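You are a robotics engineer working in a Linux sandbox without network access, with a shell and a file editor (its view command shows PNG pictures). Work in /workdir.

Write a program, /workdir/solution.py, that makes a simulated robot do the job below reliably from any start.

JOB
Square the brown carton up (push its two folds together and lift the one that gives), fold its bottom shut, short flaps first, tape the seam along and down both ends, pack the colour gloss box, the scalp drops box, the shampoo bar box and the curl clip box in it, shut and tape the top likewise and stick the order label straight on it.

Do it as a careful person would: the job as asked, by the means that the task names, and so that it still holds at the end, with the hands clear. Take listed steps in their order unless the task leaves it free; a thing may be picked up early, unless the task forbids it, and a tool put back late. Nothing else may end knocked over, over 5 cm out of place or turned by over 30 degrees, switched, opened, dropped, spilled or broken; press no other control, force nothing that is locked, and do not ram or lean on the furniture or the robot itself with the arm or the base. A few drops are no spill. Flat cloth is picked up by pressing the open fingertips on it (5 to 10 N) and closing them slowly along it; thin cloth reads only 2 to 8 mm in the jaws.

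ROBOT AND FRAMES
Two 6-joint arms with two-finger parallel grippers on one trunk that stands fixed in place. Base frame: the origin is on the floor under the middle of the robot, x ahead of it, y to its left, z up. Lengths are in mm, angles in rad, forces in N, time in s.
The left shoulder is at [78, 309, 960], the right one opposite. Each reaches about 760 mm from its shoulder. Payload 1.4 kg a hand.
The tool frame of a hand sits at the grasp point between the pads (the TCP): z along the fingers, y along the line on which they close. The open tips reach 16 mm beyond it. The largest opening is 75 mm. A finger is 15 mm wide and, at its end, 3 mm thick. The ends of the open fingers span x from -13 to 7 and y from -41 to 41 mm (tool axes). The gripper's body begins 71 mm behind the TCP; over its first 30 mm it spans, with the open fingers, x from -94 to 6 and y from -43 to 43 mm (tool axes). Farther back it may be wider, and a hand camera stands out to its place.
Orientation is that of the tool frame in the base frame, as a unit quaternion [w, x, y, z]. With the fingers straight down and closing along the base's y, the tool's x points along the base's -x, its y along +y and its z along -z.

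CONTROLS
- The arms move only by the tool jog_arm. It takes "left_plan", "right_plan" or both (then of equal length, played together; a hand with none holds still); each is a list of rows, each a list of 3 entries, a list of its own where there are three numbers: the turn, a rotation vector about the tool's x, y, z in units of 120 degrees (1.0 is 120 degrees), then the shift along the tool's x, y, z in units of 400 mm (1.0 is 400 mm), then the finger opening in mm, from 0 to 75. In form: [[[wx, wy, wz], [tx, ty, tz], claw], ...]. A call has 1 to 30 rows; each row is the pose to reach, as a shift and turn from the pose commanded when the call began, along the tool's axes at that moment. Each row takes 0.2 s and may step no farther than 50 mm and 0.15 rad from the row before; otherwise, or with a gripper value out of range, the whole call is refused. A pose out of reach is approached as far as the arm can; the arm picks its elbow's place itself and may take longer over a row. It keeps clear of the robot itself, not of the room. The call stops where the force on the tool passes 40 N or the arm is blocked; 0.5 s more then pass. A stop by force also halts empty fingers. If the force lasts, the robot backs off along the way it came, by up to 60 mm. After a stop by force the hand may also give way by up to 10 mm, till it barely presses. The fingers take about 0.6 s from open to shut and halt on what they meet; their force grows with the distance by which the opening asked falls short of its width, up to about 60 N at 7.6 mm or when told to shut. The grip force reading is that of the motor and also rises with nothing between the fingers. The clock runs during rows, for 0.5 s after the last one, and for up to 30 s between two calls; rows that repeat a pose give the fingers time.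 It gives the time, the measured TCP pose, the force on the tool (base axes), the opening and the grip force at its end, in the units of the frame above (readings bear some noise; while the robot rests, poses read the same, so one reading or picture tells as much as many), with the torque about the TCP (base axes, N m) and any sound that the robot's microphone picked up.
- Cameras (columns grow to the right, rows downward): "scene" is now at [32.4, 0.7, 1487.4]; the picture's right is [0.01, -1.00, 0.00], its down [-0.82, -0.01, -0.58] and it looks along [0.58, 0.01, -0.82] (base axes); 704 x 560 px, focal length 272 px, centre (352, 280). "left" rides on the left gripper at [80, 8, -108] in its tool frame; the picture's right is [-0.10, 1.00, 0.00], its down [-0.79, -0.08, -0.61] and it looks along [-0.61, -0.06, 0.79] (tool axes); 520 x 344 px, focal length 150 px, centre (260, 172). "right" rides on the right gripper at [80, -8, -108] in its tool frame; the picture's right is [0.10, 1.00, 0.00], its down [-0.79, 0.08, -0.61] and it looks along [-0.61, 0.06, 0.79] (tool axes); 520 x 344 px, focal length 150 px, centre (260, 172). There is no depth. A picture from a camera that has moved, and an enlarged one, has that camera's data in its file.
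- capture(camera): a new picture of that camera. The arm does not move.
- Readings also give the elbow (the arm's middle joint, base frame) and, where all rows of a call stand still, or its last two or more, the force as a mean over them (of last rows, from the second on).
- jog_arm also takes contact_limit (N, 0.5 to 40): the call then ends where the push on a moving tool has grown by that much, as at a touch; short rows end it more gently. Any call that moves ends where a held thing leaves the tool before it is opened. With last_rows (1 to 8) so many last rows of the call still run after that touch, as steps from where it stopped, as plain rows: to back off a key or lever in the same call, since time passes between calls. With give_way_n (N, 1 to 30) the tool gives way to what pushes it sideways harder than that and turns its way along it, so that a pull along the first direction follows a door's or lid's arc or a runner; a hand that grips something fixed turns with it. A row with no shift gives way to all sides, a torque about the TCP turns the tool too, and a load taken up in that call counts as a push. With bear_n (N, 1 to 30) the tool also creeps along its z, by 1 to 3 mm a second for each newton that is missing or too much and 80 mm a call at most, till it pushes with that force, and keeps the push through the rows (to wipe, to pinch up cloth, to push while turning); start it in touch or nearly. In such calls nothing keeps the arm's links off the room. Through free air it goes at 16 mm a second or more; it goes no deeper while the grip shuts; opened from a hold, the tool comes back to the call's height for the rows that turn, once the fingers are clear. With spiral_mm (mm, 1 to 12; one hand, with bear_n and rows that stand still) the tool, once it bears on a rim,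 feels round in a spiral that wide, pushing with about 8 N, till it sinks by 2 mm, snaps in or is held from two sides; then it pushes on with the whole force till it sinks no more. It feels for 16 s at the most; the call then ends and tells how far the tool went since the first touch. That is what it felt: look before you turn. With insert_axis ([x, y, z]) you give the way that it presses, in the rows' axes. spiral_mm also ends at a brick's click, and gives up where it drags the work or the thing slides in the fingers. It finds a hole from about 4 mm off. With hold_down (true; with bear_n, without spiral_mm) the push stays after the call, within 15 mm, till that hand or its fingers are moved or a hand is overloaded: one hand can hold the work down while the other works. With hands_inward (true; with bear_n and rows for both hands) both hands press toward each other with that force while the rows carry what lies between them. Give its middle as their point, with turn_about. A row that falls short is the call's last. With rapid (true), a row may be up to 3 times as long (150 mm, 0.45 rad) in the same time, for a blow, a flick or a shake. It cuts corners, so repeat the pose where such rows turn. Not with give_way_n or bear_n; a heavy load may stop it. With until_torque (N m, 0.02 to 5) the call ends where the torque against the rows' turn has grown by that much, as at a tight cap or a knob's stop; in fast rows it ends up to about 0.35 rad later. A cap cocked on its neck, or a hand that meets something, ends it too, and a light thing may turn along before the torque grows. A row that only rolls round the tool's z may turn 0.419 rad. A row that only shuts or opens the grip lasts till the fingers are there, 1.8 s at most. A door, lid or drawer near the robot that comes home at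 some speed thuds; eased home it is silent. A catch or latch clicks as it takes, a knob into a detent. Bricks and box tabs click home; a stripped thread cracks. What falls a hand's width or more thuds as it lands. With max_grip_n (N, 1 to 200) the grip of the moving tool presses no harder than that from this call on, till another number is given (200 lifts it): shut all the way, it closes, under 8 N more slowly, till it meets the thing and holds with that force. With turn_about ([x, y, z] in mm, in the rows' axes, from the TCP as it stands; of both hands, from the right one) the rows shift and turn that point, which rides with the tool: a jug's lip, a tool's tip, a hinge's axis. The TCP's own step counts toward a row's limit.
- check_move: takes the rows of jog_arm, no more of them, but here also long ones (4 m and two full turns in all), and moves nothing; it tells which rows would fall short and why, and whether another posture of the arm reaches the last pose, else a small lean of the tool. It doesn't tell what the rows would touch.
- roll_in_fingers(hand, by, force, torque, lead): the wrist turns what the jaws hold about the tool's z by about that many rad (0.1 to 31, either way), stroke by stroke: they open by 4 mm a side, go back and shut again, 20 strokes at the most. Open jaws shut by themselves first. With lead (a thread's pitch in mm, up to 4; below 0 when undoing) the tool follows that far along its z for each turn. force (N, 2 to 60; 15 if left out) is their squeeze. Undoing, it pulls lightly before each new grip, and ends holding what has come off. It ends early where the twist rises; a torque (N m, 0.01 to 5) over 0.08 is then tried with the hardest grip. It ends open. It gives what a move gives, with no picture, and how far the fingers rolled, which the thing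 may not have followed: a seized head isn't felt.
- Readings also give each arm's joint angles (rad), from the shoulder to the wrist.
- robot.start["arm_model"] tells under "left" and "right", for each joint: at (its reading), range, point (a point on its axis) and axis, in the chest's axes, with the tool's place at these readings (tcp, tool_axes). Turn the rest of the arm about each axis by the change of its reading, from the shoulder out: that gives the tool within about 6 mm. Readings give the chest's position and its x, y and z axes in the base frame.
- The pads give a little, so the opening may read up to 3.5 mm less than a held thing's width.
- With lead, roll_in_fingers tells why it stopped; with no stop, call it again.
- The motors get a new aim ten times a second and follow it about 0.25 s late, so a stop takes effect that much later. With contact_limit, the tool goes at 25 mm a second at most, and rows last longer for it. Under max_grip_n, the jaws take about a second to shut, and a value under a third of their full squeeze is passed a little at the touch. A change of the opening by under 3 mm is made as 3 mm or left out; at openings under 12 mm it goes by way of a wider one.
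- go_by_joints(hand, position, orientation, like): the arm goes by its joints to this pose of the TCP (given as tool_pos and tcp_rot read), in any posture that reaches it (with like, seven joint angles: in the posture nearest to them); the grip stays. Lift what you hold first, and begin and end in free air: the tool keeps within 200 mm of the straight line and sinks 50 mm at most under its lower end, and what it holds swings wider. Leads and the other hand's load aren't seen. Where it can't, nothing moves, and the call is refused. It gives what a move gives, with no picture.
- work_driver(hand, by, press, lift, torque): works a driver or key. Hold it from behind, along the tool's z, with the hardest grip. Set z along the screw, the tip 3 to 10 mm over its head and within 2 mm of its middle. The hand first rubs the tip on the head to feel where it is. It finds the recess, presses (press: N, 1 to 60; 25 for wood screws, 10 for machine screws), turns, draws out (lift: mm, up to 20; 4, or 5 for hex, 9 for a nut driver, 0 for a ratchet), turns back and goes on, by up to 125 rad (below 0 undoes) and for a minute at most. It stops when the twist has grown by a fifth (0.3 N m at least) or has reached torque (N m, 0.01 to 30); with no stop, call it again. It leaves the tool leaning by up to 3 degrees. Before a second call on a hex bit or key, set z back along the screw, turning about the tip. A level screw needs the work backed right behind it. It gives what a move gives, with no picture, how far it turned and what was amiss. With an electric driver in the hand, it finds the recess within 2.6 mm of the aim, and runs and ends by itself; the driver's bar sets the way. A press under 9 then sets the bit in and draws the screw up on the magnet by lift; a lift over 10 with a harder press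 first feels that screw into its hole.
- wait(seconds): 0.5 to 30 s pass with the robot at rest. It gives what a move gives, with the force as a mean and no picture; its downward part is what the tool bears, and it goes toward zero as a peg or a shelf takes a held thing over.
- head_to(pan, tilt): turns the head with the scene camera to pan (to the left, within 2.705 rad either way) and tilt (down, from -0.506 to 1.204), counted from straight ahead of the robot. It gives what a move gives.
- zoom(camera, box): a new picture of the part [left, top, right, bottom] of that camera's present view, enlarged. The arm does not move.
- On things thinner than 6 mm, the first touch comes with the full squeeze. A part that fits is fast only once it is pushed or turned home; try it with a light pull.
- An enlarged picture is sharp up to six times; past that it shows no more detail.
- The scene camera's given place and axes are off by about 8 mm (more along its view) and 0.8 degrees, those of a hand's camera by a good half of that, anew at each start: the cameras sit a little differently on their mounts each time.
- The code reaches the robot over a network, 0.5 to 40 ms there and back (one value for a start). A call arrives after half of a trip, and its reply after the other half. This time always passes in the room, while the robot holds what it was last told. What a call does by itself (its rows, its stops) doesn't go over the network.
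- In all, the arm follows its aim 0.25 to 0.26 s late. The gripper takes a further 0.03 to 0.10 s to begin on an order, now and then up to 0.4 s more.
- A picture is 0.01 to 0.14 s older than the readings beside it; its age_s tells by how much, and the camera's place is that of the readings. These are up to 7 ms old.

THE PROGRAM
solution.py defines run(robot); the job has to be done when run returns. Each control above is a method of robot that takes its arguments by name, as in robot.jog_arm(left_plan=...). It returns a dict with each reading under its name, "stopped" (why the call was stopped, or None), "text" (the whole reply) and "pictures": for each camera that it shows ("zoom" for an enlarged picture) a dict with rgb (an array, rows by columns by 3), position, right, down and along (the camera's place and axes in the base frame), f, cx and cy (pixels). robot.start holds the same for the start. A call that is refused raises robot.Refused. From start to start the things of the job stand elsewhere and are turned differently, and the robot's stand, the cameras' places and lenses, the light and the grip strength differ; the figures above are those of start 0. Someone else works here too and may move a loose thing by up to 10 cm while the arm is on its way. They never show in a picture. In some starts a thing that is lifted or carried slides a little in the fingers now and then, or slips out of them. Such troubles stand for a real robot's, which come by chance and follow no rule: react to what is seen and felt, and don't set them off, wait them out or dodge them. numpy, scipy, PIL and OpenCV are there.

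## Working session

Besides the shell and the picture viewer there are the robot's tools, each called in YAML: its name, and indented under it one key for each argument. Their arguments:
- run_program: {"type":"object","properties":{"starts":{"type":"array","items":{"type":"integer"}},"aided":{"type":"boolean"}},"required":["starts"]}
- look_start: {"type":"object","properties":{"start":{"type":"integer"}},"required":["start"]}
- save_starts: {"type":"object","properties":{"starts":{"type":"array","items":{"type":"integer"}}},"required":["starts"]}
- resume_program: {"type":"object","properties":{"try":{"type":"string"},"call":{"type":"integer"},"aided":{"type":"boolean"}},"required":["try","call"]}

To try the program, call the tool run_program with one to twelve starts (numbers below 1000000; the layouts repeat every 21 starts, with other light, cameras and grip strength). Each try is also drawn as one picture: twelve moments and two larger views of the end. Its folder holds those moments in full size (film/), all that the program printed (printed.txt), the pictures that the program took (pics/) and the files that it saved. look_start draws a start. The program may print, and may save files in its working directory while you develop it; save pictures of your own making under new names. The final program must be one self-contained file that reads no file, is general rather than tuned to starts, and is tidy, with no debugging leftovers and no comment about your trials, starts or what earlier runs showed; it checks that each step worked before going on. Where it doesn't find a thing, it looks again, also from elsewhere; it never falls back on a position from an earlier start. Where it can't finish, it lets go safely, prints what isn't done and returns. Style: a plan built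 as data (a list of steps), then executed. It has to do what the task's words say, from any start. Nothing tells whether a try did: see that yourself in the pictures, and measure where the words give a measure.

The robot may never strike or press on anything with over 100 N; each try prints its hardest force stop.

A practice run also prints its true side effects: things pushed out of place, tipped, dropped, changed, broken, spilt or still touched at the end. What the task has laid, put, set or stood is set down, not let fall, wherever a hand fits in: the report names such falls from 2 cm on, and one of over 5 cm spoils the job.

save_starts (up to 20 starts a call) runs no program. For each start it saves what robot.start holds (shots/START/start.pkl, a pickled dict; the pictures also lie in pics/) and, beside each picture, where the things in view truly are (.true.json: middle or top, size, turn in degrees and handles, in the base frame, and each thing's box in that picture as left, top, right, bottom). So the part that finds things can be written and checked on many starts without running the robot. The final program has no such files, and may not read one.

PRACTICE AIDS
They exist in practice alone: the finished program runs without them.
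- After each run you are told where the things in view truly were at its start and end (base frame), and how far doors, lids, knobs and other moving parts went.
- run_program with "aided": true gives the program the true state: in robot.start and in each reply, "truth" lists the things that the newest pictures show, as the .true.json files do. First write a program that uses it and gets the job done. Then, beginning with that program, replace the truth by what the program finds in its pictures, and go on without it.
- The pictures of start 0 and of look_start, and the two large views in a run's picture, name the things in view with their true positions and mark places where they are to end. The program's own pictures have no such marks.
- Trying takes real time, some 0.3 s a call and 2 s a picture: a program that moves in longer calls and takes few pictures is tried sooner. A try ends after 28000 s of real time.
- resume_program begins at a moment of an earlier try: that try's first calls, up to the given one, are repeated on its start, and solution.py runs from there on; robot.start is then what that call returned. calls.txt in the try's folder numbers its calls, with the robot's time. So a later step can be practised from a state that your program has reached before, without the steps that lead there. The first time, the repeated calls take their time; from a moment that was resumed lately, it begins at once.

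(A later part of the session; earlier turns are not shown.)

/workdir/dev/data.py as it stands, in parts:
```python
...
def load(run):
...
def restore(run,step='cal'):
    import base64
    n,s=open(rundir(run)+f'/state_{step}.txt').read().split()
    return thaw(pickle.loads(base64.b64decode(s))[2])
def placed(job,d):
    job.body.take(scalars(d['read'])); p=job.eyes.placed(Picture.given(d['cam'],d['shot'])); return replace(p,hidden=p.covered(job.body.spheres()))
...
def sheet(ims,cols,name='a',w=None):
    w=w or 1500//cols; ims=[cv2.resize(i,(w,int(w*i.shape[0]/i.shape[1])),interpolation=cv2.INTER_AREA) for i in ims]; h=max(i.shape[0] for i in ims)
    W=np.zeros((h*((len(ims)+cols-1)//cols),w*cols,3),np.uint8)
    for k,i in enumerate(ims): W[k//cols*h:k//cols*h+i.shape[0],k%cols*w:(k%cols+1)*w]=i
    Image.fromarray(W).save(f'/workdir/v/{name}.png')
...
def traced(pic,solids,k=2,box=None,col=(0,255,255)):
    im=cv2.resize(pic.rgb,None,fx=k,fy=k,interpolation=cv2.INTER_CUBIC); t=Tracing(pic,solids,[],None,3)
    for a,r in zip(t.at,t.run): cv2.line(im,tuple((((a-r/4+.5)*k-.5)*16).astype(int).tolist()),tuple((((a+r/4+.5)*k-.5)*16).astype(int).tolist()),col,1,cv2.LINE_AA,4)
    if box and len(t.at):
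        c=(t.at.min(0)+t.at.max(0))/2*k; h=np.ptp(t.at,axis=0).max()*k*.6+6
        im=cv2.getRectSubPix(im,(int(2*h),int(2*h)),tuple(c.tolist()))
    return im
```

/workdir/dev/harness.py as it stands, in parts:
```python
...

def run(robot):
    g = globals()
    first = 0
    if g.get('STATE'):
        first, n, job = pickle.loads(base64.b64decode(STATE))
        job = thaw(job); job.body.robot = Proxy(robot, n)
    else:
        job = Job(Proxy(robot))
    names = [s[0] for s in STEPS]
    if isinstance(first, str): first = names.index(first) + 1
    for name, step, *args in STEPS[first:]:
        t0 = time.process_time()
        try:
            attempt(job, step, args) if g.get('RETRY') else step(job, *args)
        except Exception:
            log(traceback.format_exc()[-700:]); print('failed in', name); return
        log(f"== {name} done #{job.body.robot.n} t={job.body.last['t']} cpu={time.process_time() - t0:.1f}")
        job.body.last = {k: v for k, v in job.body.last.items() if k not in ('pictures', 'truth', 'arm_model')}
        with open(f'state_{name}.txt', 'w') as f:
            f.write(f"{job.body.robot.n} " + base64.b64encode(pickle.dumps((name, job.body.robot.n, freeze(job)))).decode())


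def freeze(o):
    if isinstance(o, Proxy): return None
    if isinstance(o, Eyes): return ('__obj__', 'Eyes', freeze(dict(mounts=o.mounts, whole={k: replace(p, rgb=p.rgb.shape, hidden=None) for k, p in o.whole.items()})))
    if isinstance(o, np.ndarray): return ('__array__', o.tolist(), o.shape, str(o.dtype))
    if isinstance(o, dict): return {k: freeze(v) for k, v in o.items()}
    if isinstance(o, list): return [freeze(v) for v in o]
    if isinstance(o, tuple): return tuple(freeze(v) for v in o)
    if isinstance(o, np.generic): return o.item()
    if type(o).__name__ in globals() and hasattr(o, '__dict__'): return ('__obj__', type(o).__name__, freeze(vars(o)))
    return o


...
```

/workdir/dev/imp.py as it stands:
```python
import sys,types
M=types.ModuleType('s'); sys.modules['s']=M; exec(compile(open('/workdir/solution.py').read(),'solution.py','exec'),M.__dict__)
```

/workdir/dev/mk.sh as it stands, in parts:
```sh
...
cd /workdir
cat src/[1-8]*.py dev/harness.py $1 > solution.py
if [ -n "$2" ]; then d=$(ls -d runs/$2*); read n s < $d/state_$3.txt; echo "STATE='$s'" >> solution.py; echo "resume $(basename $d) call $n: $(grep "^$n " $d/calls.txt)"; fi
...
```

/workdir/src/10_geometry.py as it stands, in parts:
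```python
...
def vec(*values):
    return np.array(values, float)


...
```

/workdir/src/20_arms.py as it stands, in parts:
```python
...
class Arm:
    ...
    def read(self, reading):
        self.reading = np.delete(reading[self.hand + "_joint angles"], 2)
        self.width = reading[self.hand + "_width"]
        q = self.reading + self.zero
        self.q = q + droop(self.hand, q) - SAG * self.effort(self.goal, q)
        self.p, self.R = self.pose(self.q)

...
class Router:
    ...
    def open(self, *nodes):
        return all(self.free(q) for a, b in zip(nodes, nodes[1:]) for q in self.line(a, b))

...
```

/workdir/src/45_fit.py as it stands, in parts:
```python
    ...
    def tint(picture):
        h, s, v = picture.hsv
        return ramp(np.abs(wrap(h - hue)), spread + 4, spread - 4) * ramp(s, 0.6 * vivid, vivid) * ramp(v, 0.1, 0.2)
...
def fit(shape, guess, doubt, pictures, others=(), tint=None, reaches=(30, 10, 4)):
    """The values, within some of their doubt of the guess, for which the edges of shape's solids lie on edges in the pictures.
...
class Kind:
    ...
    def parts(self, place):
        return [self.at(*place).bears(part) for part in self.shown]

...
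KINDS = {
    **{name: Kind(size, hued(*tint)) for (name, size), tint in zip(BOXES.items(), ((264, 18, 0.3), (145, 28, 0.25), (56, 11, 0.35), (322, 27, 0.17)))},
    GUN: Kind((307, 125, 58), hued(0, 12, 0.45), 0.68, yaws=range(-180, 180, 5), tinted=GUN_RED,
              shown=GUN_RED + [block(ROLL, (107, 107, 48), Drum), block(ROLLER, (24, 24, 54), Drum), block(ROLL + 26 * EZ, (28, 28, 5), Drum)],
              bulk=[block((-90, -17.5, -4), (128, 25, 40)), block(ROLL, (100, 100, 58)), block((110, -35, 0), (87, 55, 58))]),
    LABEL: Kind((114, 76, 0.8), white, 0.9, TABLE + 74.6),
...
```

run_program:
  starts: [12,0,13,8]
  aided: true

```text
start 12: the program ran to its end; ended at 451 s after 220 calls; force stops 0; side effects: none; picture: runs/063_start12/film.png
truly, at the start (base frame, mm): brown carton middle [440.0, -145.0, 742.0], turned -90.0 degrees; colour gloss box middle [359.0, 245.0, 758.0], turned 14.0 degrees; brown carton inside top [398.0, -145.0, 818.0], turned -90.0 degrees; scalp drops box middle [491.0, 96.0, 758.0], turned 84.0 degrees; shampoo bar box middle [310.0, 81.0, 755.0], turned -53.0 degrees; curl clip box middle [533.0, 201.0, 752.0], turned -28.0 degrees; order label middle [590.0, 80.0, 815.0], turned -90.0 degrees; brown carton left bottom flap middle [358.0, -110.0, 748.0], turned to 0.0 degrees (shut 90.0, open 0.0); brown carton front bottom flap middle [354.0, -145.0, 742.0], turned to 0.0 degrees (shut 90.0, open 0.0); brown carton left wall middle [440.0, -110.0, 748.0], turned to 2.0 degrees (shut 90.0, open 0.0); brown carton back bottom flap middle [354.0, -295.0, 751.0], turned to 0.0 degrees (shut 90.0, open 0.0); brown carton left top flap middle [522.0, -110.0, 748.0], turned to 0.0 degrees (shut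 90.0, open 0.0); brown carton front top flap middle [526.0, -145.0, 742.0], turned to 0.0 degrees (shut 90.0, open 0.0); brown carton back wall middle [440.0, -295.0, 751.0], turned to 178.0 degrees (shut 90.0, open 0.0); brown carton back top flap middle [526.0, -295.0, 751.0], turned to 0.0 degrees (shut 90.0, open 0.0); label feeder middle [616.0, 80.0, 777.0], turned -90.0 degrees
truly, at the end (base frame, mm): brown carton middle [373.0, -171.0, 864.0], turned -46.0 degrees; colour gloss box middle [359.0, 245.0, 758.0], turned 14.0 degrees; brown carton inside top [428.0, -118.0, 906.0], turned -46.0 degrees; scalp drops box middle [491.0, 96.0, 758.0], turned 84.0 degrees; shampoo bar box middle [438.0, 334.0, 755.0], turned 96.0 degrees; curl clip box middle [533.0, 201.0, 752.0], turned -28.0 degrees; order label middle [590.0, 80.0, 815.0], turned -90.0 degrees; brown carton front bottom flap middle [373.0, -171.0, 950.0], turned to -0.0 degrees (shut 90.0, open 0.0); brown carton front top flap middle [373.0, -170.0, 778.0], turned to 1.1 degrees (shut 90.0, open 0.0); brown carton left wall middle [369.0, -65.0, 864.0], turned to 64.3 degrees (shut 90.0, open 0.0); brown carton left bottom flap middle [369.0, -65.0, 946.0], turned to 0.1 degrees (shut 90.0, open 0.0); brown carton left top flap middle [369.0, -65.0, 782.0], turned to 0.0 degrees (shut 90.0, open 0.0); brown carton right wall middle [522.0, -227.0, 864.0], turned to 64.3 degrees (shut 90.0, open 0.0); brown carton right bottom flap middle [522.0, -227.0, 946.0], turned to 0.1 degrees (shut 90.0, open 0.0); brown carton right top flap middle [522.0, -227.0, 782.0], turned to -0.0 degrees (shut 90.0, open 0.0); brown carton back wall middle [518.0, -122.0, 864.0], turned to 115.7 degrees (shut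 90.0, open 0.0)
truly, parts that move: brown carton left bottom flap turns from 90 (shut) to 0 (open) degrees: 0 at the start, 0 to 0.4 on the way, 0.1 at the end; brown carton front bottom flap turns from 90 (shut) to 0 (open) degrees: 0 at the start, 0 to 0.2 on the way, -0 at the end; brown carton left wall turns from 90 (shut) to 0 (open) degrees: 2 at the start, 2 to 135 on the way, 64.3 at the end; brown carton back bottom flap turns from 90 (shut) to 0 (open) degrees: 0 at the start, -8.3 to 2 on the way, 1.4 at the end; brown carton left top flap turns from 90 (shut) to 0 (open) degrees: 0 at the start, 0 to 0 on the way, 0 at the end; brown carton front top flap turns from 90 (shut) to 0 (open) degrees: 0 at the start, 0 to 1.1 on the way, 1.1 at the end; brown carton back wall turns from 90 (shut) to 0 (open) degrees: 178 at the start, 45 to 178 on the way, 115.7 at the end; brown carton back top flap turns from 90 (shut) to 0 (open) degrees: 0 at the start, -0.3 to 0 on the way, -0.3 at the end
failed in short

start 0: the program ran to its end; ended at 372 s after 195 calls; force stops 0; side effects: none; picture: runs/063_start0/film.png
truly, at the start (base frame, mm): brown carton middle [491.0, -202.0, 742.0], turned -85.0 degrees; colour gloss box middle [469.0, 212.0, 758.0], turned -174.0 degrees; brown carton inside top [450.0, -205.0, 818.0], turned -85.0 degrees; scalp drops box middle [612.0, 56.0, 758.0], turned 120.0 degrees; shampoo bar box middle [480.0, 15.0, 755.0], turned 3.0 degrees; curl clip box middle [655.0, -87.0, 752.0], turned 7.0 degrees; order label middle [744.0, 87.0, 815.0], turned -78.0 degrees; brown carton left bottom flap middle [406.0, -174.0, 748.0], turned to 0.0 degrees (shut 90.0, open 0.0); brown carton front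 bottom flap middle [405.0, -209.0, 742.0], turned to 0.0 degrees (shut 90.0, open 0.0); brown carton back bottom flap middle [418.0, -359.0, 751.0], turned to 0.0 degrees (shut 90.0, open 0.0); brown carton left wall middle [488.0, -167.0, 748.0], turned to 2.0 degrees (shut 90.0, open 0.0); brown carton back wall middle [504.0, -351.0, 751.0], turned to 178.0 degrees (shut 90.0, open 0.0); brown carton left top flap middle [571.0, -160.0, 748.0], turned to 0.0 degrees (shut 90.0, open 0.0); brown carton front top flap middle [577.0, -195.0, 742.0], turned to 0.0 degrees (shut 90.0, open 0.0); brown carton back top flap middle [590.0, -344.0, 751.0], turned to 0.0 degrees (shut 90.0, open 0.0)
truly, at the end (base frame, mm): brown carton middle [490.0, -202.0, 742.0], turned -84.0 degrees; colour gloss box middle [469.0, 212.0, 758.0], turned -174.0 degrees; brown carton inside top [448.0, -206.0, 818.0], turned -84.0 degrees; scalp drops box middle [580.0, 201.0, 758.0], turned 98.0 degrees; shampoo bar box middle [559.0, 272.0, 755.0], turned 86.0 degrees; curl clip box middle [584.0, -19.0, 762.0], turned 3.0 degrees; order label middle [744.0, 87.0, 815.0], turned -78.0 degrees; brown carton right bottom flap middle [426.0, -394.0, 744.0], turned to -0.0 degrees (shut 90.0, open 0.0); brown carton back bottom flap middle [419.0, -359.0, 751.0], turned to 0.0 degrees (shut 90.0, open 0.0)
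truly, parts that move: brown carton left bottom flap turns from 90 (shut) to 0 (open) degrees: 0 at the start, 0 to 0 on the way, 0 at the end; brown carton front bottom flap turns from 90 (shut) to 0 (open) degrees: 0 at the start, 0 to 0 on the way, 0 at the end; brown carton back bottom flap turns from 90 (shut) to 0 (open) degrees: 0 at the start, 0 to 0 on the way, 0 at the end; brown carton left wall turns from 90 (shut) to 0 (open) degrees: 2 at the start, 2 to 2 on the way, 2 at the end; brown carton back wall turns from 90 (shut) to 0 (open) degrees: 178 at the start, 178 to 178 on the way, 178 at the end; brown carton left top flap turns from 90 (shut) to 0 (open) degrees: 0 at the start, 0 to 0 on the way, 0 at the end; brown carton front top flap turns from 90 (shut) to 0 (open) degrees: 0 at the start, 0 to 0 on the way, 0 at the end; brown carton back top flap turns from 90 (shut) to 0 (open) degrees: 0 at the start, 0 to 0 on the way, 0 at the end
failed in room

start 13: the program ran to its end; ended at 320 s after 177 calls; force stops 0; side effects: none; picture: runs/063_start13/film.png
truly, at the start (base frame, mm): brown carton middle [407.0, -234.0, 742.0], turned -82.0 degrees; colour gloss box middle [367.0, 145.0, 758.0], turned -4.0 degrees; brown carton inside top [366.0, -239.0, 818.0], turned -82.0 degrees; scalp drops box middle [380.0, -33.0, 758.0], turned -180.0 degrees; shampoo bar box middle [517.0, -25.0, 755.0], turned -154.0 degrees; curl clip box middle [515.0, 82.0, 752.0], turned -145.0 degrees; order label middle [606.0, 40.0, 815.0], turned -92.0 degrees; brown carton left bottom flap middle [321.0, -210.0, 748.0], turned to 0.0 degrees (shut 90.0, open 0.0); brown carton front bottom flap middle [322.0, -245.0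, 742.0], turned to 0.0 degrees (shut 90.0, open 0.0); brown carton left wall middle [403.0, -199.0, 748.0], turned to 2.0 degrees (shut 90.0, open 0.0); brown carton left top flap middle [485.0, -188.0, 748.0], turned to 0.0 degrees (shut 90.0, open 0.0); brown carton front top flap middle [493.0, -222.0, 742.0], turned to 0.0 degrees (shut 90.0, open 0.0); brown carton back bottom flap middle [342.0, -394.0, 751.0], turned to 0.0 degrees (shut 90.0, open 0.0); brown carton back wall middle [427.0, -382.0, 751.0], turned to 178.0 degrees (shut 90.0, open 0.0); brown carton back top flap middle [513.0, -371.0, 751.0], turned to 0.0 degrees (shut 90.0, open 0.0); label feeder middle [632.0, 39.0, 777.0], turned -92.0 degrees
truly, at the end (base frame, mm): brown carton middle [407.0, -234.0, 742.0], turned -82.0 degrees; colour gloss box middle [367.0, 145.0, 758.0], turned -4.0 degrees; brown carton inside top [366.0, -239.0, 818.0], turned -82.0 degrees; scalp drops box middle [474.0, 234.0, 758.0], turned -100.0 degrees; shampoo bar box middle [498.0, 21.0, 755.0], turned -154.0 degrees; curl clip box middle [492.0, 158.0, 752.0], turned -109.0 degrees; order label middle [606.0, 40.0, 815.0], turned -92.0 degrees; label feeder middle [632.0, 39.0, 777.0], turned -92.0 degrees; brown carton left top flap middle [485.0, -188.0, 748.0], turned to 0.0 degrees (shut 90.0, open 0.0); brown carton left wall middle [403.0, -199.0, 748.0], turned to 2.0 degrees (shut 90.0, open 0.0); brown carton front top flap middle [493.0, -222.0, 742.0], turned to 0.0 degrees (shut 90.0, open 0.0); brown carton left bottom flap middle [321.0, -210.0, 748.0], turned to 0.0 degrees (shut 90.0, open 0.0); brown carton back bottom flap middle [342.0, -394.0, 751.0], turned to 0.0 degrees (shut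 90.0, open 0.0); brown carton front bottom flap middle [322.0, -245.0, 742.0], turned to 0.0 degrees (shut 90.0, open 0.0); red tape gun middle [453.0, -643.0, 769.0], turned -8.0 degrees; brown carton back wall middle [427.0, -382.0, 751.0], turned to 178.0 degrees (shut 90.0, open 0.0)
truly, parts that move: brown carton left bottom flap turns from 90 (shut) to 0 (open) degrees: 0 at the start, 0 to 0 on the way, 0 at the end; brown carton front bottom flap turns from 90 (shut) to 0 (open) degrees: 0 at the start, 0 to 0 on the way, 0 at the end; brown carton left wall turns from 90 (shut) to 0 (open) degrees: 2 at the start, 2 to 2 on the way, 2 at the end; brown carton left top flap turns from 90 (shut) to 0 (open) degrees: 0 at the start, 0 to 0 on the way, 0 at the end; brown carton front top flap turns from 90 (shut) to 0 (open) degrees: 0 at the start, 0 to 0 on the way, 0 at the end; brown carton back bottom flap turns from 90 (shut) to 0 (open) degrees: 0 at the start, 0 to 0 on the way, 0 at the end; brown carton back wall turns from 90 (shut) to 0 (open) degrees: 178 at the start, 178 to 178 on the way, 178 at the end; brown carton back top flap turns from 90 (shut) to 0 (open) degrees: 0 at the start, 0 to 0 on the way, 0 at the end
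failed in room

start 8: the program ran to its end; ended at 434 s after 218 calls; force stops 0; side effects: none; picture: runs/063_start8/film.png
truly, at the start (base frame, mm): colour gloss box middle [548.0, 307.0, 758.0], turned -98.0 degrees; brown carton inside top [457.0, -70.0, 818.0], turned -94.0 degrees; scalp drops box middle [446.0, 135.0, 758.0], turned -71.0 degrees; shampoo bar box middle [627.0, 165.0, 755.0], turned 176.0 degrees; curl clip box middle [608.0, 66.0, 752.0], turned 165.0 degrees; order label middle [714.0, 124.0, 815.0], turned -100.0 degrees; brown carton left bottom flap middle [419.0, -33.0, 748.0], turned to 0.0 degrees (shut 90.0, open 0.0); brown carton front bottom flap middle [413.0, -68.0, 742.0], turned to 0.0 degrees (shut 90.0, open 0.0); brown carton back bottom flap middle [404.0, -217.0, 751.0], turned to 0.0 degrees (shut 90.0, open 0.0); brown carton left wall middle [501.0, -38.0, 748.0], turned to 2.0 degrees (shut 90.0, open 0.0); brown carton back wall middle [490.0, -222.0, 751.0], turned to 178.0 degrees (shut 90.0, open 0.0); brown carton left top flap middle [583.0, -43.0, 748.0], turned to 0.0 degrees (shut 90.0, open 0.0); brown carton back top flap middle [576.0, -228.0, 751.0], turned to 0.0 degrees (shut 90.0, open 0.0); label feeder middle [739.0, 120.0, 777.0], turned -100.0 degrees
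truly, at the end (base frame, mm): brown carton middle [362.0, -159.0, 864.0], turned -75.0 degrees; colour gloss box middle [548.0, 307.0, 758.0], turned -98.0 degrees; brown carton inside top [437.0, -140.0, 906.0], turned -75.0 degrees; scalp drops box middle [441.0, 257.0, 758.0], turned -97.0 degrees; shampoo bar box middle [627.0, 165.0, 755.0], turned 176.0 degrees; curl clip box middle [546.0, 206.0, 752.0], turned -101.0 degrees; order label middle [714.0, 124.0, 815.0], turned -100.0 degrees; brown carton right bottom flap middle [466.0, -254.0, 946.0], turned to 0.2 degrees (shut 90.0, open 0.0); brown carton front bottom flap middle [362.0, -159.0, 950.0], turned to -0.0 degrees (shut 90.0, open 0.0); brown carton right wall middle [466.0, -254.0, 864.0], turned to 85.4 degrees (shut 90.0, open 0.0)
truly, parts that move: brown carton left bottom flap turns from 90 (shut) to 0 (open) degrees: 0 at the start, 0 to 0.1 on the way, 0.1 at the end; brown carton front bottom flap turns from 90 (shut) to 0 (open) degrees: 0 at the start, 0 to 0.7 on the way, -0 at the end; brown carton back bottom flap turns from 90 (shut) to 0 (open) degrees: 0 at the start, -9.8 to 1.7 on the way, 1.5 at the end; brown carton left wall turns from 90 (shut) to 0 (open) degrees: 2 at the start, 2 to 135 on the way, 85.4 at the end; brown carton back wall turns from 90 (shut) to 0 (open) degrees: 178 at the start, 45 to 178 on the way, 94.6 at the end; brown carton left top flap turns from 90 (shut) to 0 (open) degrees: 0 at the start, 0 to 0 on the way, 0 at the end; brown carton back top flap turns from 90 (shut) to 0 (open) degrees: 0 at the start, 0 to 0 on the way, 0 at the end; brown carton front top flap turns from 90 (shut) to 0 (open) degrees: 0 at the start, 0 to 0 on the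 way, 0 at the end
failed in stand
```

```bash
cd /workdir; cut -c1-190 runs/063_start12/out.txt | sed 's/  */ /g' | tail -75
```

```text
 down #115 t=215.3 l tip=[303.8 81.8 755.5] e=[ 0.4 -1.4 0.5] re=[-0.2 0.1 -0.3] w=75.0
 shut #116 t=217.9 l tip=[305.4 82.1 756.3] e=[ 1.8 -1.1 1.3] re=[-0.4 -0.3 0.2] w=49.5
 lift #117 t=219.6 l tip=[302.5 83.5 814.5] e=[-1. 0.3 -0.5] re=[-0. -0.1 0.1] w=49.5
 reseat [0.7 1.4 0.6] [-0. 2.2 0.1] 1.19
 true ([436.0, 334.0, 813.0], 96.0, 1) est [432.6 335.9 810.1] was [434.2 334.7 810.7]
 lower #125 t=232.9 l tip=[433.1 336.7 811.1] e=[-0.7 0.2 -0.9] re=[-0.1 0.3 0. ] w=49.5
 low #128 t=237.1 l tip=[432.9 338.2 761.4] e=[-0.9 1.7 -1.5] re=[0.1 0.4 0.1] w=49.5
 set #129 t=238.5 l tip=[433.4 336.3 755.8] e=[-0.4 -0.2 -1.1] re=[-0.1 0.1 0. ] w=49.5
 free #132 t=243.1 l tip=[435.6 336.5 785.7] e=[ 1.6 -0. 3.7] re=[-0.1 -0.5 0. ] w=61.5
 confirm [432.3 337.8 96.4] 1.01
== room done #134 t=244.2 cpu=2.4
 seen #135 [ 434. -218.8 747.1] psi=90.0 ang=2.7 s=[0.88, 0.88, 0.88, 0.26, 0.29, 0.34, 0.34] moved=[-1.2 0.4] -0.0
 TRUE #135 [ 440. -220. 746.6] psi=90.0 ang=2.7 up=[-0.3 -0.6] n=3
 seen #136 [ 434. -218.8 747.1] psi=90.0 ang=2.7 s=[0.88] moved=[0. 0.] 0.0
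 TRUE #136 [ 440. -220. 746.6] psi=90.0 ang=2.7 up=[-0.3 -0.6] n=3
lay [ 434. -218.8 90. ] -> [ 414. -248.8 75. ] 0.65
aim 1.0 [('l', 1.0, [0.35, -0.2, -0.91], [0.83, 0.52, 0.2]), ('r', 1.0, [0.0, 0.0, -1.0], [-1.0, 0.0, 0.0])]
 press #144 t=272.1 l tip=[431.2 -99.3 749.9] e=[-2.7 4.3 -2. ] re=[ 0.9 0.8 -0. ] w=0.0
 press #144 t=272.1 r tip=[ 434.1 -334.2 750.8] e=[ 0.1 -0.3 -1.3] re=[-0. -0.1 0. ] w=0.0
 slid #145 t=275.2 l tip=[ 449.3 -138.6 749.5] e=[ 5.3 -0.6 -2.7] re=[-1.1 -0.7 -0.1] w=0.0
 slid #145 t=275.2 r tip=[ 381.3 -360.2 753.2] e=[-2.8 -0.2 1.1] re=[-0.5 0.6 -0.5] w=0.0
 seen #150 [ 419. -251.8 747.1] psi=71.1 ang=2.7 s=[0.72] moved=[ 5. -3.] -3.9
 TRUE #150 [ 424.9 -252.7 746.5] psi=71.1 ang=2.0 up=[0. 0.1] n=10
 ?? #156 l e=[ 0.2 -2.6 3.9] p=[ 309.8 -138. 766.1] q=[1.13, 0.83, 1.77, -0.15, 1.77, -0.72] dq=[-0.1 0.4 0.1 0.1 0.1 -0.2] cmd=[-0.4 -2.1 -1.2 -1.4 -0.3 0.2] apart=226 trunk=37
 table #157 t=301.6 l tip=[ 315.8 -142.3 742.2] e=[-0.9 0.6 2.3] re=[ 0.5 0.1 -0.2] w=0.0
 press #169 t=316.2 l tip=[ 334.9 -148. 747.2] e=[2.8 0.2 1.8] re=[-0.3 -0.9 0.2] w=0.0
 touch #172 t=320.6 r tip=[ 362.7 -428.8 740.8] e=[ 0.6 -9.1 6.8] re=[-0.7 -0.7 -0.9] w=0.0
 lift #173 t=325.4 r tip=[ 369.4 -418.7 788.5] e=[ 3.9 -8.7 -1.7] re=[-2.3 -1.5 -0.4] w=0.0
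 seen #174 [ 423.4 -245.2 774.9] psi=68.9 ang=24.8 s=[0.48, 0.48] moved=[2.6 1.5] -2.2
 TRUE #174 [ 432. -247. 773.3] psi=70.1 ang=19.1 up=[-2.3 0.8] n=10
 over #176 t=335.4 r tip=[ 434.6 -211.3 821.8] e=[ 0.7 -2.6 6.6] re=[ 0.7 -0.6 0. ] w=0.0
 seen #180 [ 454.4 -178.4 818.5] psi=70.5 ang=90.9 s=[0.6, 0.23, 0.2, 0.22, 0.6, 0.61, 0.6] moved=[12. 5.] -0.6
 TRUE #180 [ 458.7 -178.5 818.7] psi=70.4 ang=91.1 up=[0.1 0. ] n=11
== square done #180 t=349.0 cpu=18.1
 seen #181 [ 454.5 -178.4 818.5] psi=70.5 ang=90.9 s=[0.61] moved=[ 0.1 -0. ] -0.0
 TRUE #181 [ 458.7 -178.5 818.7] psi=70.4 ang=91.1 up=[0.1 0. ] n=11
hold left (-50, 40, 1) [ 418.4 -110. 105. ] 1.0
 clamped #187 t=368.1 l tip=[ 390.8 -113.9 910.3] e=[ 0.4 -1.4 5.6] re=[-0.2 -1.2 0. ] w=3.0
 led #188 t=372.5 l tip=[467.1 -49.5 982. ] e=[ 3.3 5.8 -5.3] re=[ 1.2 -0.7 0.6] w=3.0
 set #190 t=375.8 l tip=[485.3 -50.6 948.3] e=[3.1 0. 3.5] re=[ 0.1 -1.2 0. ] w=3.0
 ?? set #190 l e=[3.1 0. 3.5] p=[482.4 -40.7 960.5] q=[0.57, 0.82, 0.86, 0.89, 1.13, -0.62] dq=[-0. 0.2 0.3 0.3 -0.7 0.4] cmd=[ 0.4 1.6 1.2 1.7 -2.4 1.3] apart=399 trunk=144
 seen #193 [ 426.7 -105.1 864. ] psi=104.5 ang=88.1 s=[0.62, 0.2] moved=[8.2 4.9] -0.5
 TRUE #193 [ 429.8 -105.7 864. ] psi=104.9 ang=87.4 up=[-0. -0.] n=11
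== stand done #193 t=378.3 cpu=3.8
 seen #194 [ 426.6 -105.2 864. ] psi=104.5 ang=88.0 s=[0.63] moved=[-0. -0.1] -0.0
 TRUE #194 [ 429.8 -105.7 864. ] psi=104.9 ang=87.4 up=[-0. -0.] n=11
aim 1.0 [('l', 1.0, [-0.06, -0.58, -0.81], [-0.48, -0.69, 0.54]), ('r', 1.0, [0.0, 0.41, -0.91], [0.0, 0.91, 0.41])]
aim 1.0 [('l', 1.0, [-0.06, -0.58, -0.81], [-0.48, -0.69, 0.54]), ('r', 1.0, [0.0, 0.41, -0.91], [0.0, 0.91, 0.41])]
 near #201 t=396.0 l tip=[398.4 15. 888.3] e=[-1.1 -1.2 2.2] re=[-0.9 0.3 -0.2] w=0.0
 near #201 t=396.0 r tip=[ 453.2 -226.4 886.6] e=[-0.5 0.5 0.6] re=[ 0. 0. -0.1] w=0.0
 confirm [ 427.2 -161.2 110. ] 0.17
 confirm [ 427.6 -119.9 133.7] 0.38
 confirm [ 428.2 -120.1 133.8] 0.38
 confirm [556.6 231.8 94.1] 0.37
 confirm [526.6 216.4 91.8] 0.43
 confirm [400.3 0.7 71.8] 0.26
 confirm [371. 25. 179.] 0.3
 unseen [0.31]
 TRUE #220 [ 445.5 -146.2 864. ] psi=133.8 ang=64.3 up=[-0. -0.] n=11
y", line 1988, in fold_short
 bring(job, job.work_spot, nearest_yaw(job.carton, WORK_YAW), 30)
 ~~~~~^^^^^^^^^^^^^^^^^^^^^^^^^^^^^^^^^^^^^^^^^^^^^^^^^^^^^^^^^^^
 File "solution.py", line 1878, in bring
 measure(job, shear=1)
 ~~~~~~~^^^^^^^^^^^^^^
 File "solution.py", line 2265, in measure
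 try: c = _measure(job, *a, **k)
 ~~~~~~~~^^^^^^^^^^^^^^
 File "solution.py", line 1351, in measure
 kind, place = search(job, "carton", kinds, place_of(job.carton))
 ~~~~~~^^^^^^^^^^^^^^^^^^^^^^^^^^^^^^^^^^^^^^^^^^^^
 File "solution.py", line 1310, in search
 raise Failed(f"the {name} is not to be seen")
<run_path>.Failed: the carton is not to be seen
```

```bash
cd /workdir && for k in 0 13; do echo "--- $k"; cut -c1-170 runs/063_start$k/out.txt | sed 's/  */ /g' | grep -v 'lower\|free\|set #\|lift\|low #' | sed -n '/== survey/,$p' | grep -v '~~~\|File' | tail -38; done; echo; cut -c1-170 runs/063_start8/out.txt | sed 's/  */ /g' | grep -v '~~~\|File' | tail -22
```

```text
--- 0
 ?? #135 l e=[-3. -0.6 -5.9] p=[565.3 34.5 821.4] q=[0.62, 1.08, 0.95, 0.74, 2.28, 1.02] dq=[-0.2 -0.2 -0.8 0.5 -0.1 -0. ] cmd=[ 0.1 1.3 0.3 -1. 1. -0.7] apart=
 confirm [600.3 55.2 -59.2] 1.0
 down #140 t=249.1 l tip=[574. 38.8 761.2] e=[-0.6 -1. 0.2] re=[-0.1 -0. -0.1] w=61.0
 shut #141 t=251.6 l tip=[573.5 41.2 759. ] e=[-1. 1.4 -2. ] re=[ 0.1 0.2 -0. ] w=35.1
 reseat [-1.9 0.2 4.7] [-0. 0.9 0. ] 0.87
 true ([588.0, 199.0, 812.0], 98.0, 0) est [580.9 200.3 812.7] was [576.5 199.4 815.3]
 confirm [571.9 202.7 -81. ] 1.11
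draw near curl clip box [646.9 -87.1 752.5] [-73.6 81.7 0. ]
aim 1.0 [('l', 1.0, [0.57, -0.48, -0.67], [-0.78, -0.57, -0.25])]
aim 1.0 [('r', 1.0, [0.35, 0.2, -0.91], [0.5, -0.87, -0.0])]
aim 1.0 [('l', 1.0, [0.57, -0.48, -0.67], [-0.78, -0.57, -0.25])]
 press #167 t=302.6 l tip=[648.7 -89.4 772.6] e=[ 1.8 -2. 7.4] re=[-1.1 -0.4 -0.1] w=0.0
 slid #168 t=307.2 l tip=[558.3 -4.9 748.1] e=[-14.3 0.4 -16.3] re=[ 1.4 2.6 -1.4] w=0.0
 confirm [573.4 -5.9 4.8] 0.08
 confirm [620.3 -72.2 -1.3] 0.94
draw near curl clip box [620.3 -72.2 752.5] [-48.2 98.9 0. ]
aim 1.0 [('l', 1.0, [0.39, -0.44, -0.81], [-0.54, -0.82, 0.18])]
aim 1.0 [('r', 1.0, [0.35, 0.2, -0.91], [0.5, -0.87, -0.0])]
aim 1.0 [('l', 1.0, [0.39, -0.44, -0.81], [-0.54, -0.82, 0.18])]
 ?? #178 l e=[ 8.5 -4.9 15.6] p=[622.5 -70.1 801.5] q=[0.46, 1.36, 0.63, 0.51, 1.35, 1.58] dq=[ 0. 0.6 0.8 1.5 0.3 -0.2] cmd=[ 0.3 3.5 0.8 4.2 1.5 -1.1] apart=
 press #179 t=333.0 l tip=[636.5 -79.8 788.4] e=[15.3 -7. 22.6] re=[-2.6 -4.3 0.2] w=0.0
 slid #180 t=337.8 l tip=[582.2 16.3 787.2] e=[ 9.5 -9.9 21.6] re=[-1.5 -3.2 -0.4] w=0.0
 confirm [577.1 24.4 2.7] 0.87
draw near curl clip box [577.1 24.4 752.5] [-21.9 44.9 0. ]
aim 1.0 [('l', 1.0, [0.41, -0.0, -0.91], [-0.91, -0.0, -0.41])]
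aim 1.0 [('r', 1.0, [0.35, 0.2, -0.91], [-0.5, 0.87, -0.0])]
aim 1.0 [('l', 1.0, [0.41, -0.0, -0.91], [-0.91, -0.0, -0.41])]
 ?? #189 l e=[ 4.8 -2.3 5. ] p=[575.4 22.1 792.6] q=[0.52, 1.26, 0.63, 0.86, 1.77, 0.48] dq=[ 0.1 0.7 -0.6 1.3 0.1 -0.1] cmd=[-0.3 -2.1 0.1 -0.8 -1.1 0.8] apart=
 press #190 t=360.7 l tip=[565.2 30.3 747.7] e=[-11.1 5.6 -17. ] re=[ 1.2 2.9 -0.4] w=0.0
 slid #191 t=363.5 l tip=[537.7 71.8 747.2] e=[-16.4 2.5 -17.4] re=[ 0.2 4.3 -0.9] w=0.0
 confirm [548.9 70.7 1.2] 0.04
 confirm [582.7 -19. 3.1] 0.93
Traceback (most recent call last):
<run_path>.Failed: no way to set the curl clip box aside

--- 13
== survey done #98 t=158.7 cpu=41.8
spots [ 420.8 -150. ] [ 380. -103.5] lane 61.484201052796436
 confirm [355.7 144.9 -4.5] 1.05
 confirm [369.2 -32.6 0.3] 1.12
 confirm [505.6 -24.5 25.9] 1.0
 confirm [503.5 82.3 34.9] 1.16
carry scalp drops box left [ 0. 0. 19.] [0.0, 0.0, -1.0] [369.2 -32.6 0.3] -> [460.8 231.5 80.3]
 confirm [370.6 -33.8 0.9] 1.23
 down #112 t=213.9 l tip=[370.5 -34.3 761.9] e=[-0.1 -0.4 0.9] re=[-0.3 -0. 0.3] w=60.0
 shut #113 t=216.4 l tip=[374.3 -35.7 763.1] e=[ 3.6 -1.8 2.1] re=[-0.3 -0.4 0.1] w=35.3
 reseat [-0.5 3.4 5.5] [-0.2 0.6 0.6] 1.08
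 true ([473.0, 237.0, 813.0], -101.0, 1) est [461. 234.2 806.7] was [460.2 230.7 812.2]
 confirm [462.9 233. 80.4] 0.98
carry curl clip box left [ 0. 15.2 12.5] [0.0, -0.34, -0.94] [503.5 82.3 34.9] -> [485.8 156.5 71.4]
 confirm [500.5 81.7 35.2] 0.83
 down #141 t=253.6 l tip=[495. 89.8 749.8] e=[ 0.2 0.2 -0.2] re=[ 0. -0. -0.1] w=69.5
 shut #142 t=256.1 l tip=[493.6 90.8 748.7] e=[-1.2 1.1 -1.3] re=[ 0.3 0.3 -0. ] w=44.5
 reseat [-1.7 -0.1 5.3] [ 0.1 -0.5 0. ] 1.05
 true ([498.0, 153.0, 805.0], -109.0, 1) est [487.7 153.5 801.5] was [484.5 154.7 805.9]
 confirm [480.2 157.8 71.4] 1.12
draw near shampoo bar box [505.6 -24.5 755. ] [-21.9 44.9 0. ]
aim 1.0 [('l', 1.0, [0.21, -0.0, -0.98], [-0.85, -0.5, -0.18])]
aim 1.0 [('r', 1.0, [0.0, 0.0, -1.0], [-0.5, 0.87, 0.0])]
aim 1.0 [('l', 1.0, [0.21, -0.0, -0.98], [-0.85, -0.5, -0.18])]
 press #166 t=298.0 l tip=[502. -21.4 767.4] e=[-3.4 2.9 -2.5] re=[0.6 0.7 0.1] w=0.0
 slid #167 t=300.5 l tip=[478.8 23.8 771.1] e=[-4.7 3.4 1.1] re=[0.1 0.7 0. ] w=0.0
 confirm [486.7 21.5 25.7] 1.02
carry shampoo bar box left [ 0. 29.5 13.6] [0.0, -0.53, -0.85] [486.7 21.5 25.7] -> [585.8 231.5 82.6]
 ?? #175 l e=[-9.2 5.6 -8.7] p=[464.7 53.7 814.9] q=[0.47, 0.66, 1.65, 0.4, 1.24, -0.57] dq=[ 0.1 0. -1.7 -0.1 -0. -0.2] cmd=[ 0.6 1.3 0.1 1.3 -0.7 0.4] apart=
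 confirm [482.8 19.8 26.3] 0.55
Traceback (most recent call last):
<run_path>.Failed: the shampoo bar box is no longer where it was


hold left (-50, 40, 1) [ 435.8 -150. 105. ] 0.87
 clamped #205 t=380.0 l tip=[423. -17.4 908.5] e=[-1. 0.2 4. ] re=[ 0.5 -0.7 -0.6] w=3.0
 led #206 t=384.4 l tip=[485.3 -91.5 984.5] e=[ 4.2 3.9 -3. ] re=[ 0.6 -1. 0.2] w=2.9
 set #208 t=387.6 l tip=[501.4 -91.2 949.1] e=[ 2. -0.6 4.3] re=[-0.3 -0.7 0.1] w=2.9
 ?? set #208 l e=[ 2. -0.6 4.3] p=[498.6 -81.2 961.3] q=[0.65, 0.92, 0.68, 0.95, 1.17, -0.54] dq=[ 0. 0. 0.7 -0. -0.2 0. ] cmd=[ 0.1 1.9 -0.8 1.9 -1.8 0.7] ap
 confirm [ 436.5 -140. 102.6] 0.36
 confirm [ 411.3 -302.2 64.8] 0.28
 confirm [ 428.7 -333.9 95. ] 0.22
 confirm [ 459.9 -324.4 66.3] 0.27
 confirm [ 471.7 -342.6 90.7] 0.25
 confirm [398.8 75.4 98.6] 0.46
 confirm [631.8 262.4 91.8] 0.41
 confirm [468.7 92.2 90.2] 0.54
 unseen [0.46, 0.15, 0.29]
 TRUE #218 [ 437.7 -145.7 864. ] psi=104.6 ang=85.4 up=[-0. 0.] n=5
Traceback (most recent call last):
<run_path>.Failed: the carton is not as it should be
```

```bash
cd /workdir && ls runs/063_start13/pics | tail -4 | tr '\n' ' '; ls runs/063_start8/pics | tail -12 | tr '\n' ' '; python3 - <<'EOF'
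exec(open('/workdir/dev/data.py').read())
def im(run,k):
    fs=sorted(glob.glob(f'runs/{run}/pics/*.png')); fs=[f for f in fs if not f.split('/')[-1].startswith('000')]; return np.array(Image.open(fs[k]).convert('RGB'))
sheet([im('063_start13',-1)]+[im('063_start8',k) for k in (-6,-5,-1)]+[im('063_start12',k) for k in (-6,-5)],3,w=500)
EOF
```

```text
202_zoom.json 202_zoom.png 208_zoom.json 208_zoom.png 231_zoom.json 231_zoom.png 232_zoom.json 232_zoom.png 245_zoom.json 245_zoom.png 246_zoom.json 246_zoom.png 252_scene.json 252_scene.png 253_zoom.json 253_zoom.png 
```

View /workdir/v/a.png

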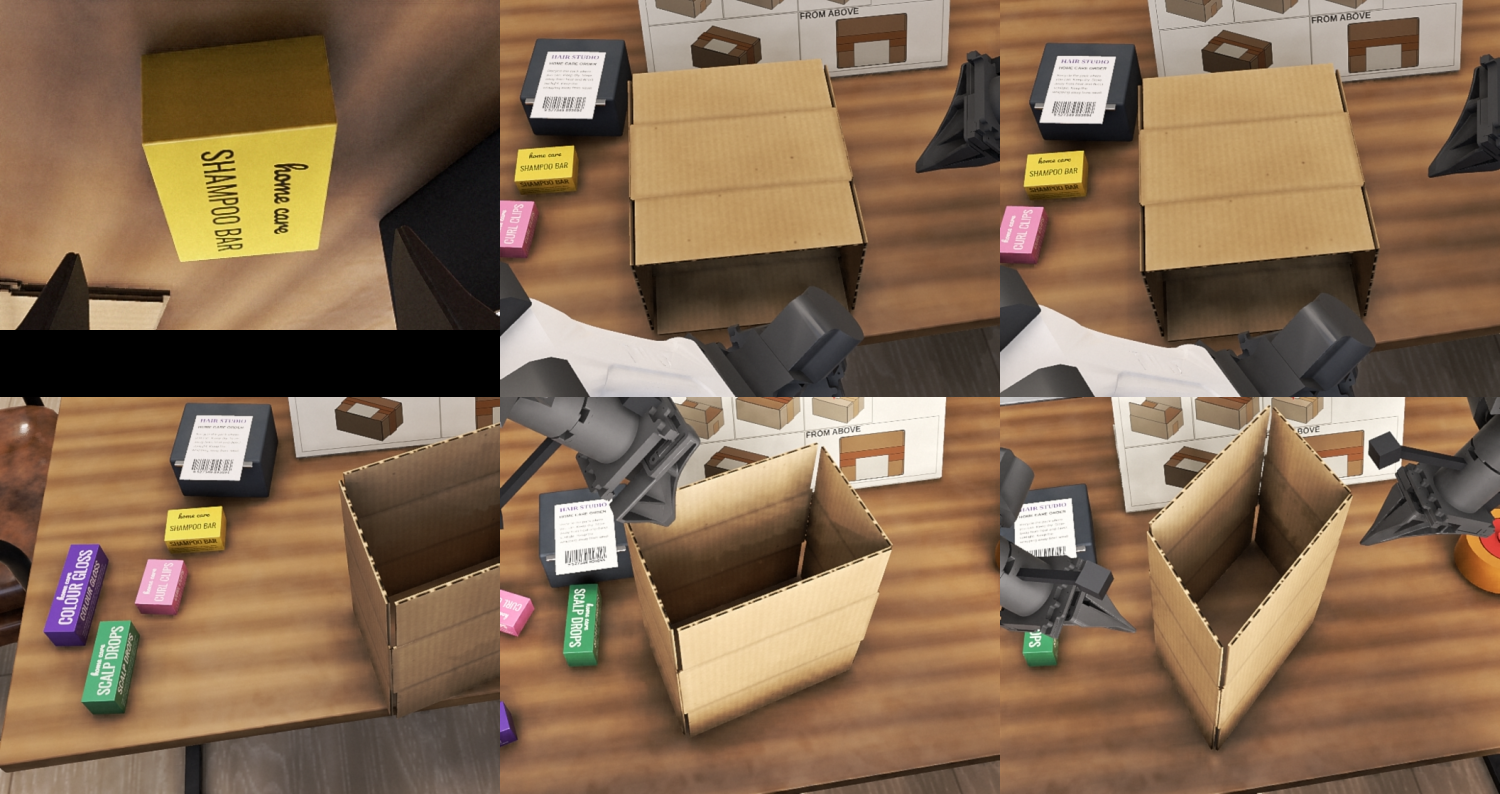

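```bash
cd /workdir && python3 - <<'EOF'
s=open('dev/harness.py').read()
s=s.replace('''def run(robot):''','''def recorded(name):
    f = globals()[name]
    def g(job, *a, **k):
        if isinstance(job.body.robot.r, object) and hasattr(job.body.robot.r, 'zoom'):
            last = job.body.last; job.body.last = {k: v for k, v in last.items() if k not in ('pictures', 'truth', 'arm_model', 'text')}
            with open('cases.txt', 'a') as out: out.write(base64.b64encode(pickle.dumps((name, job.body.robot.n, freeze((job, a, k))))).decode() + '\\n')
            job.body.last = last
        return f(job, *a, **k)
    globals()[name] = g


for _name in ('measure', 'find', 'seen_from', 'reseat'): recorded(_name)


def run(robot):''')
s=s.replace("if isinstance(o, np.generic): return o.item()","if isinstance(o, np.generic): return o.item()\n    if isinstance(o, type({}.keys())): return list(o)")
open('dev/harness.py','w').write(s)
EOF
cat > /tmp/p1.py <<'EOF'
exec(open('/workdir/dev/data.py').read())
D=load('063_start13'); job=restore('063_start13','survey'); M.log=print
d=D[-1]; d['read']=D[-1]['read']; pic=placed(job,d)
k=KINDS['shampoo bar box']; pl,sc=fit(k.parts,vec(486.7,21.5,25.7),(6,6,3),[pic],[],k.tint,(12,4)); print(pl,sc)
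pl2,sc=fit(k.parts,vec(486.7,21.5,25.7,0),(6,6,3,4),[pic],[],k.tint,(12,4)); print(pl2,sc)
h,s,v=pic.hsv; print([(int(h[y,x]),round(float(s[y,x]),2),round(float(v[y,x]),2)) for x,y in ((250,90),(250,200),(100,150),(400,100),(380,150),(250,20))])
ims=[traced(pic,k.parts(pl)),traced(pic,k.parts(pl2)),np.dstack([k.tint(pic)*255]*3).astype(np.uint8)]
sheet(ims,3)
EOF
cd /tmp && python3 /tmp/p1.py
```

```text
[482.8  19.9  26.2] 0.5461480757639126
[485.5  16.5  26.5  -4. ] 1.0720995993512232
[(38, 0.82, 0.36), (50, 0.64, 0.87), (25, 0.44, 0.59), (19, 0.37, 0.4), (22, 0.35, 0.36), (30, 0.61, 0.25)]
```

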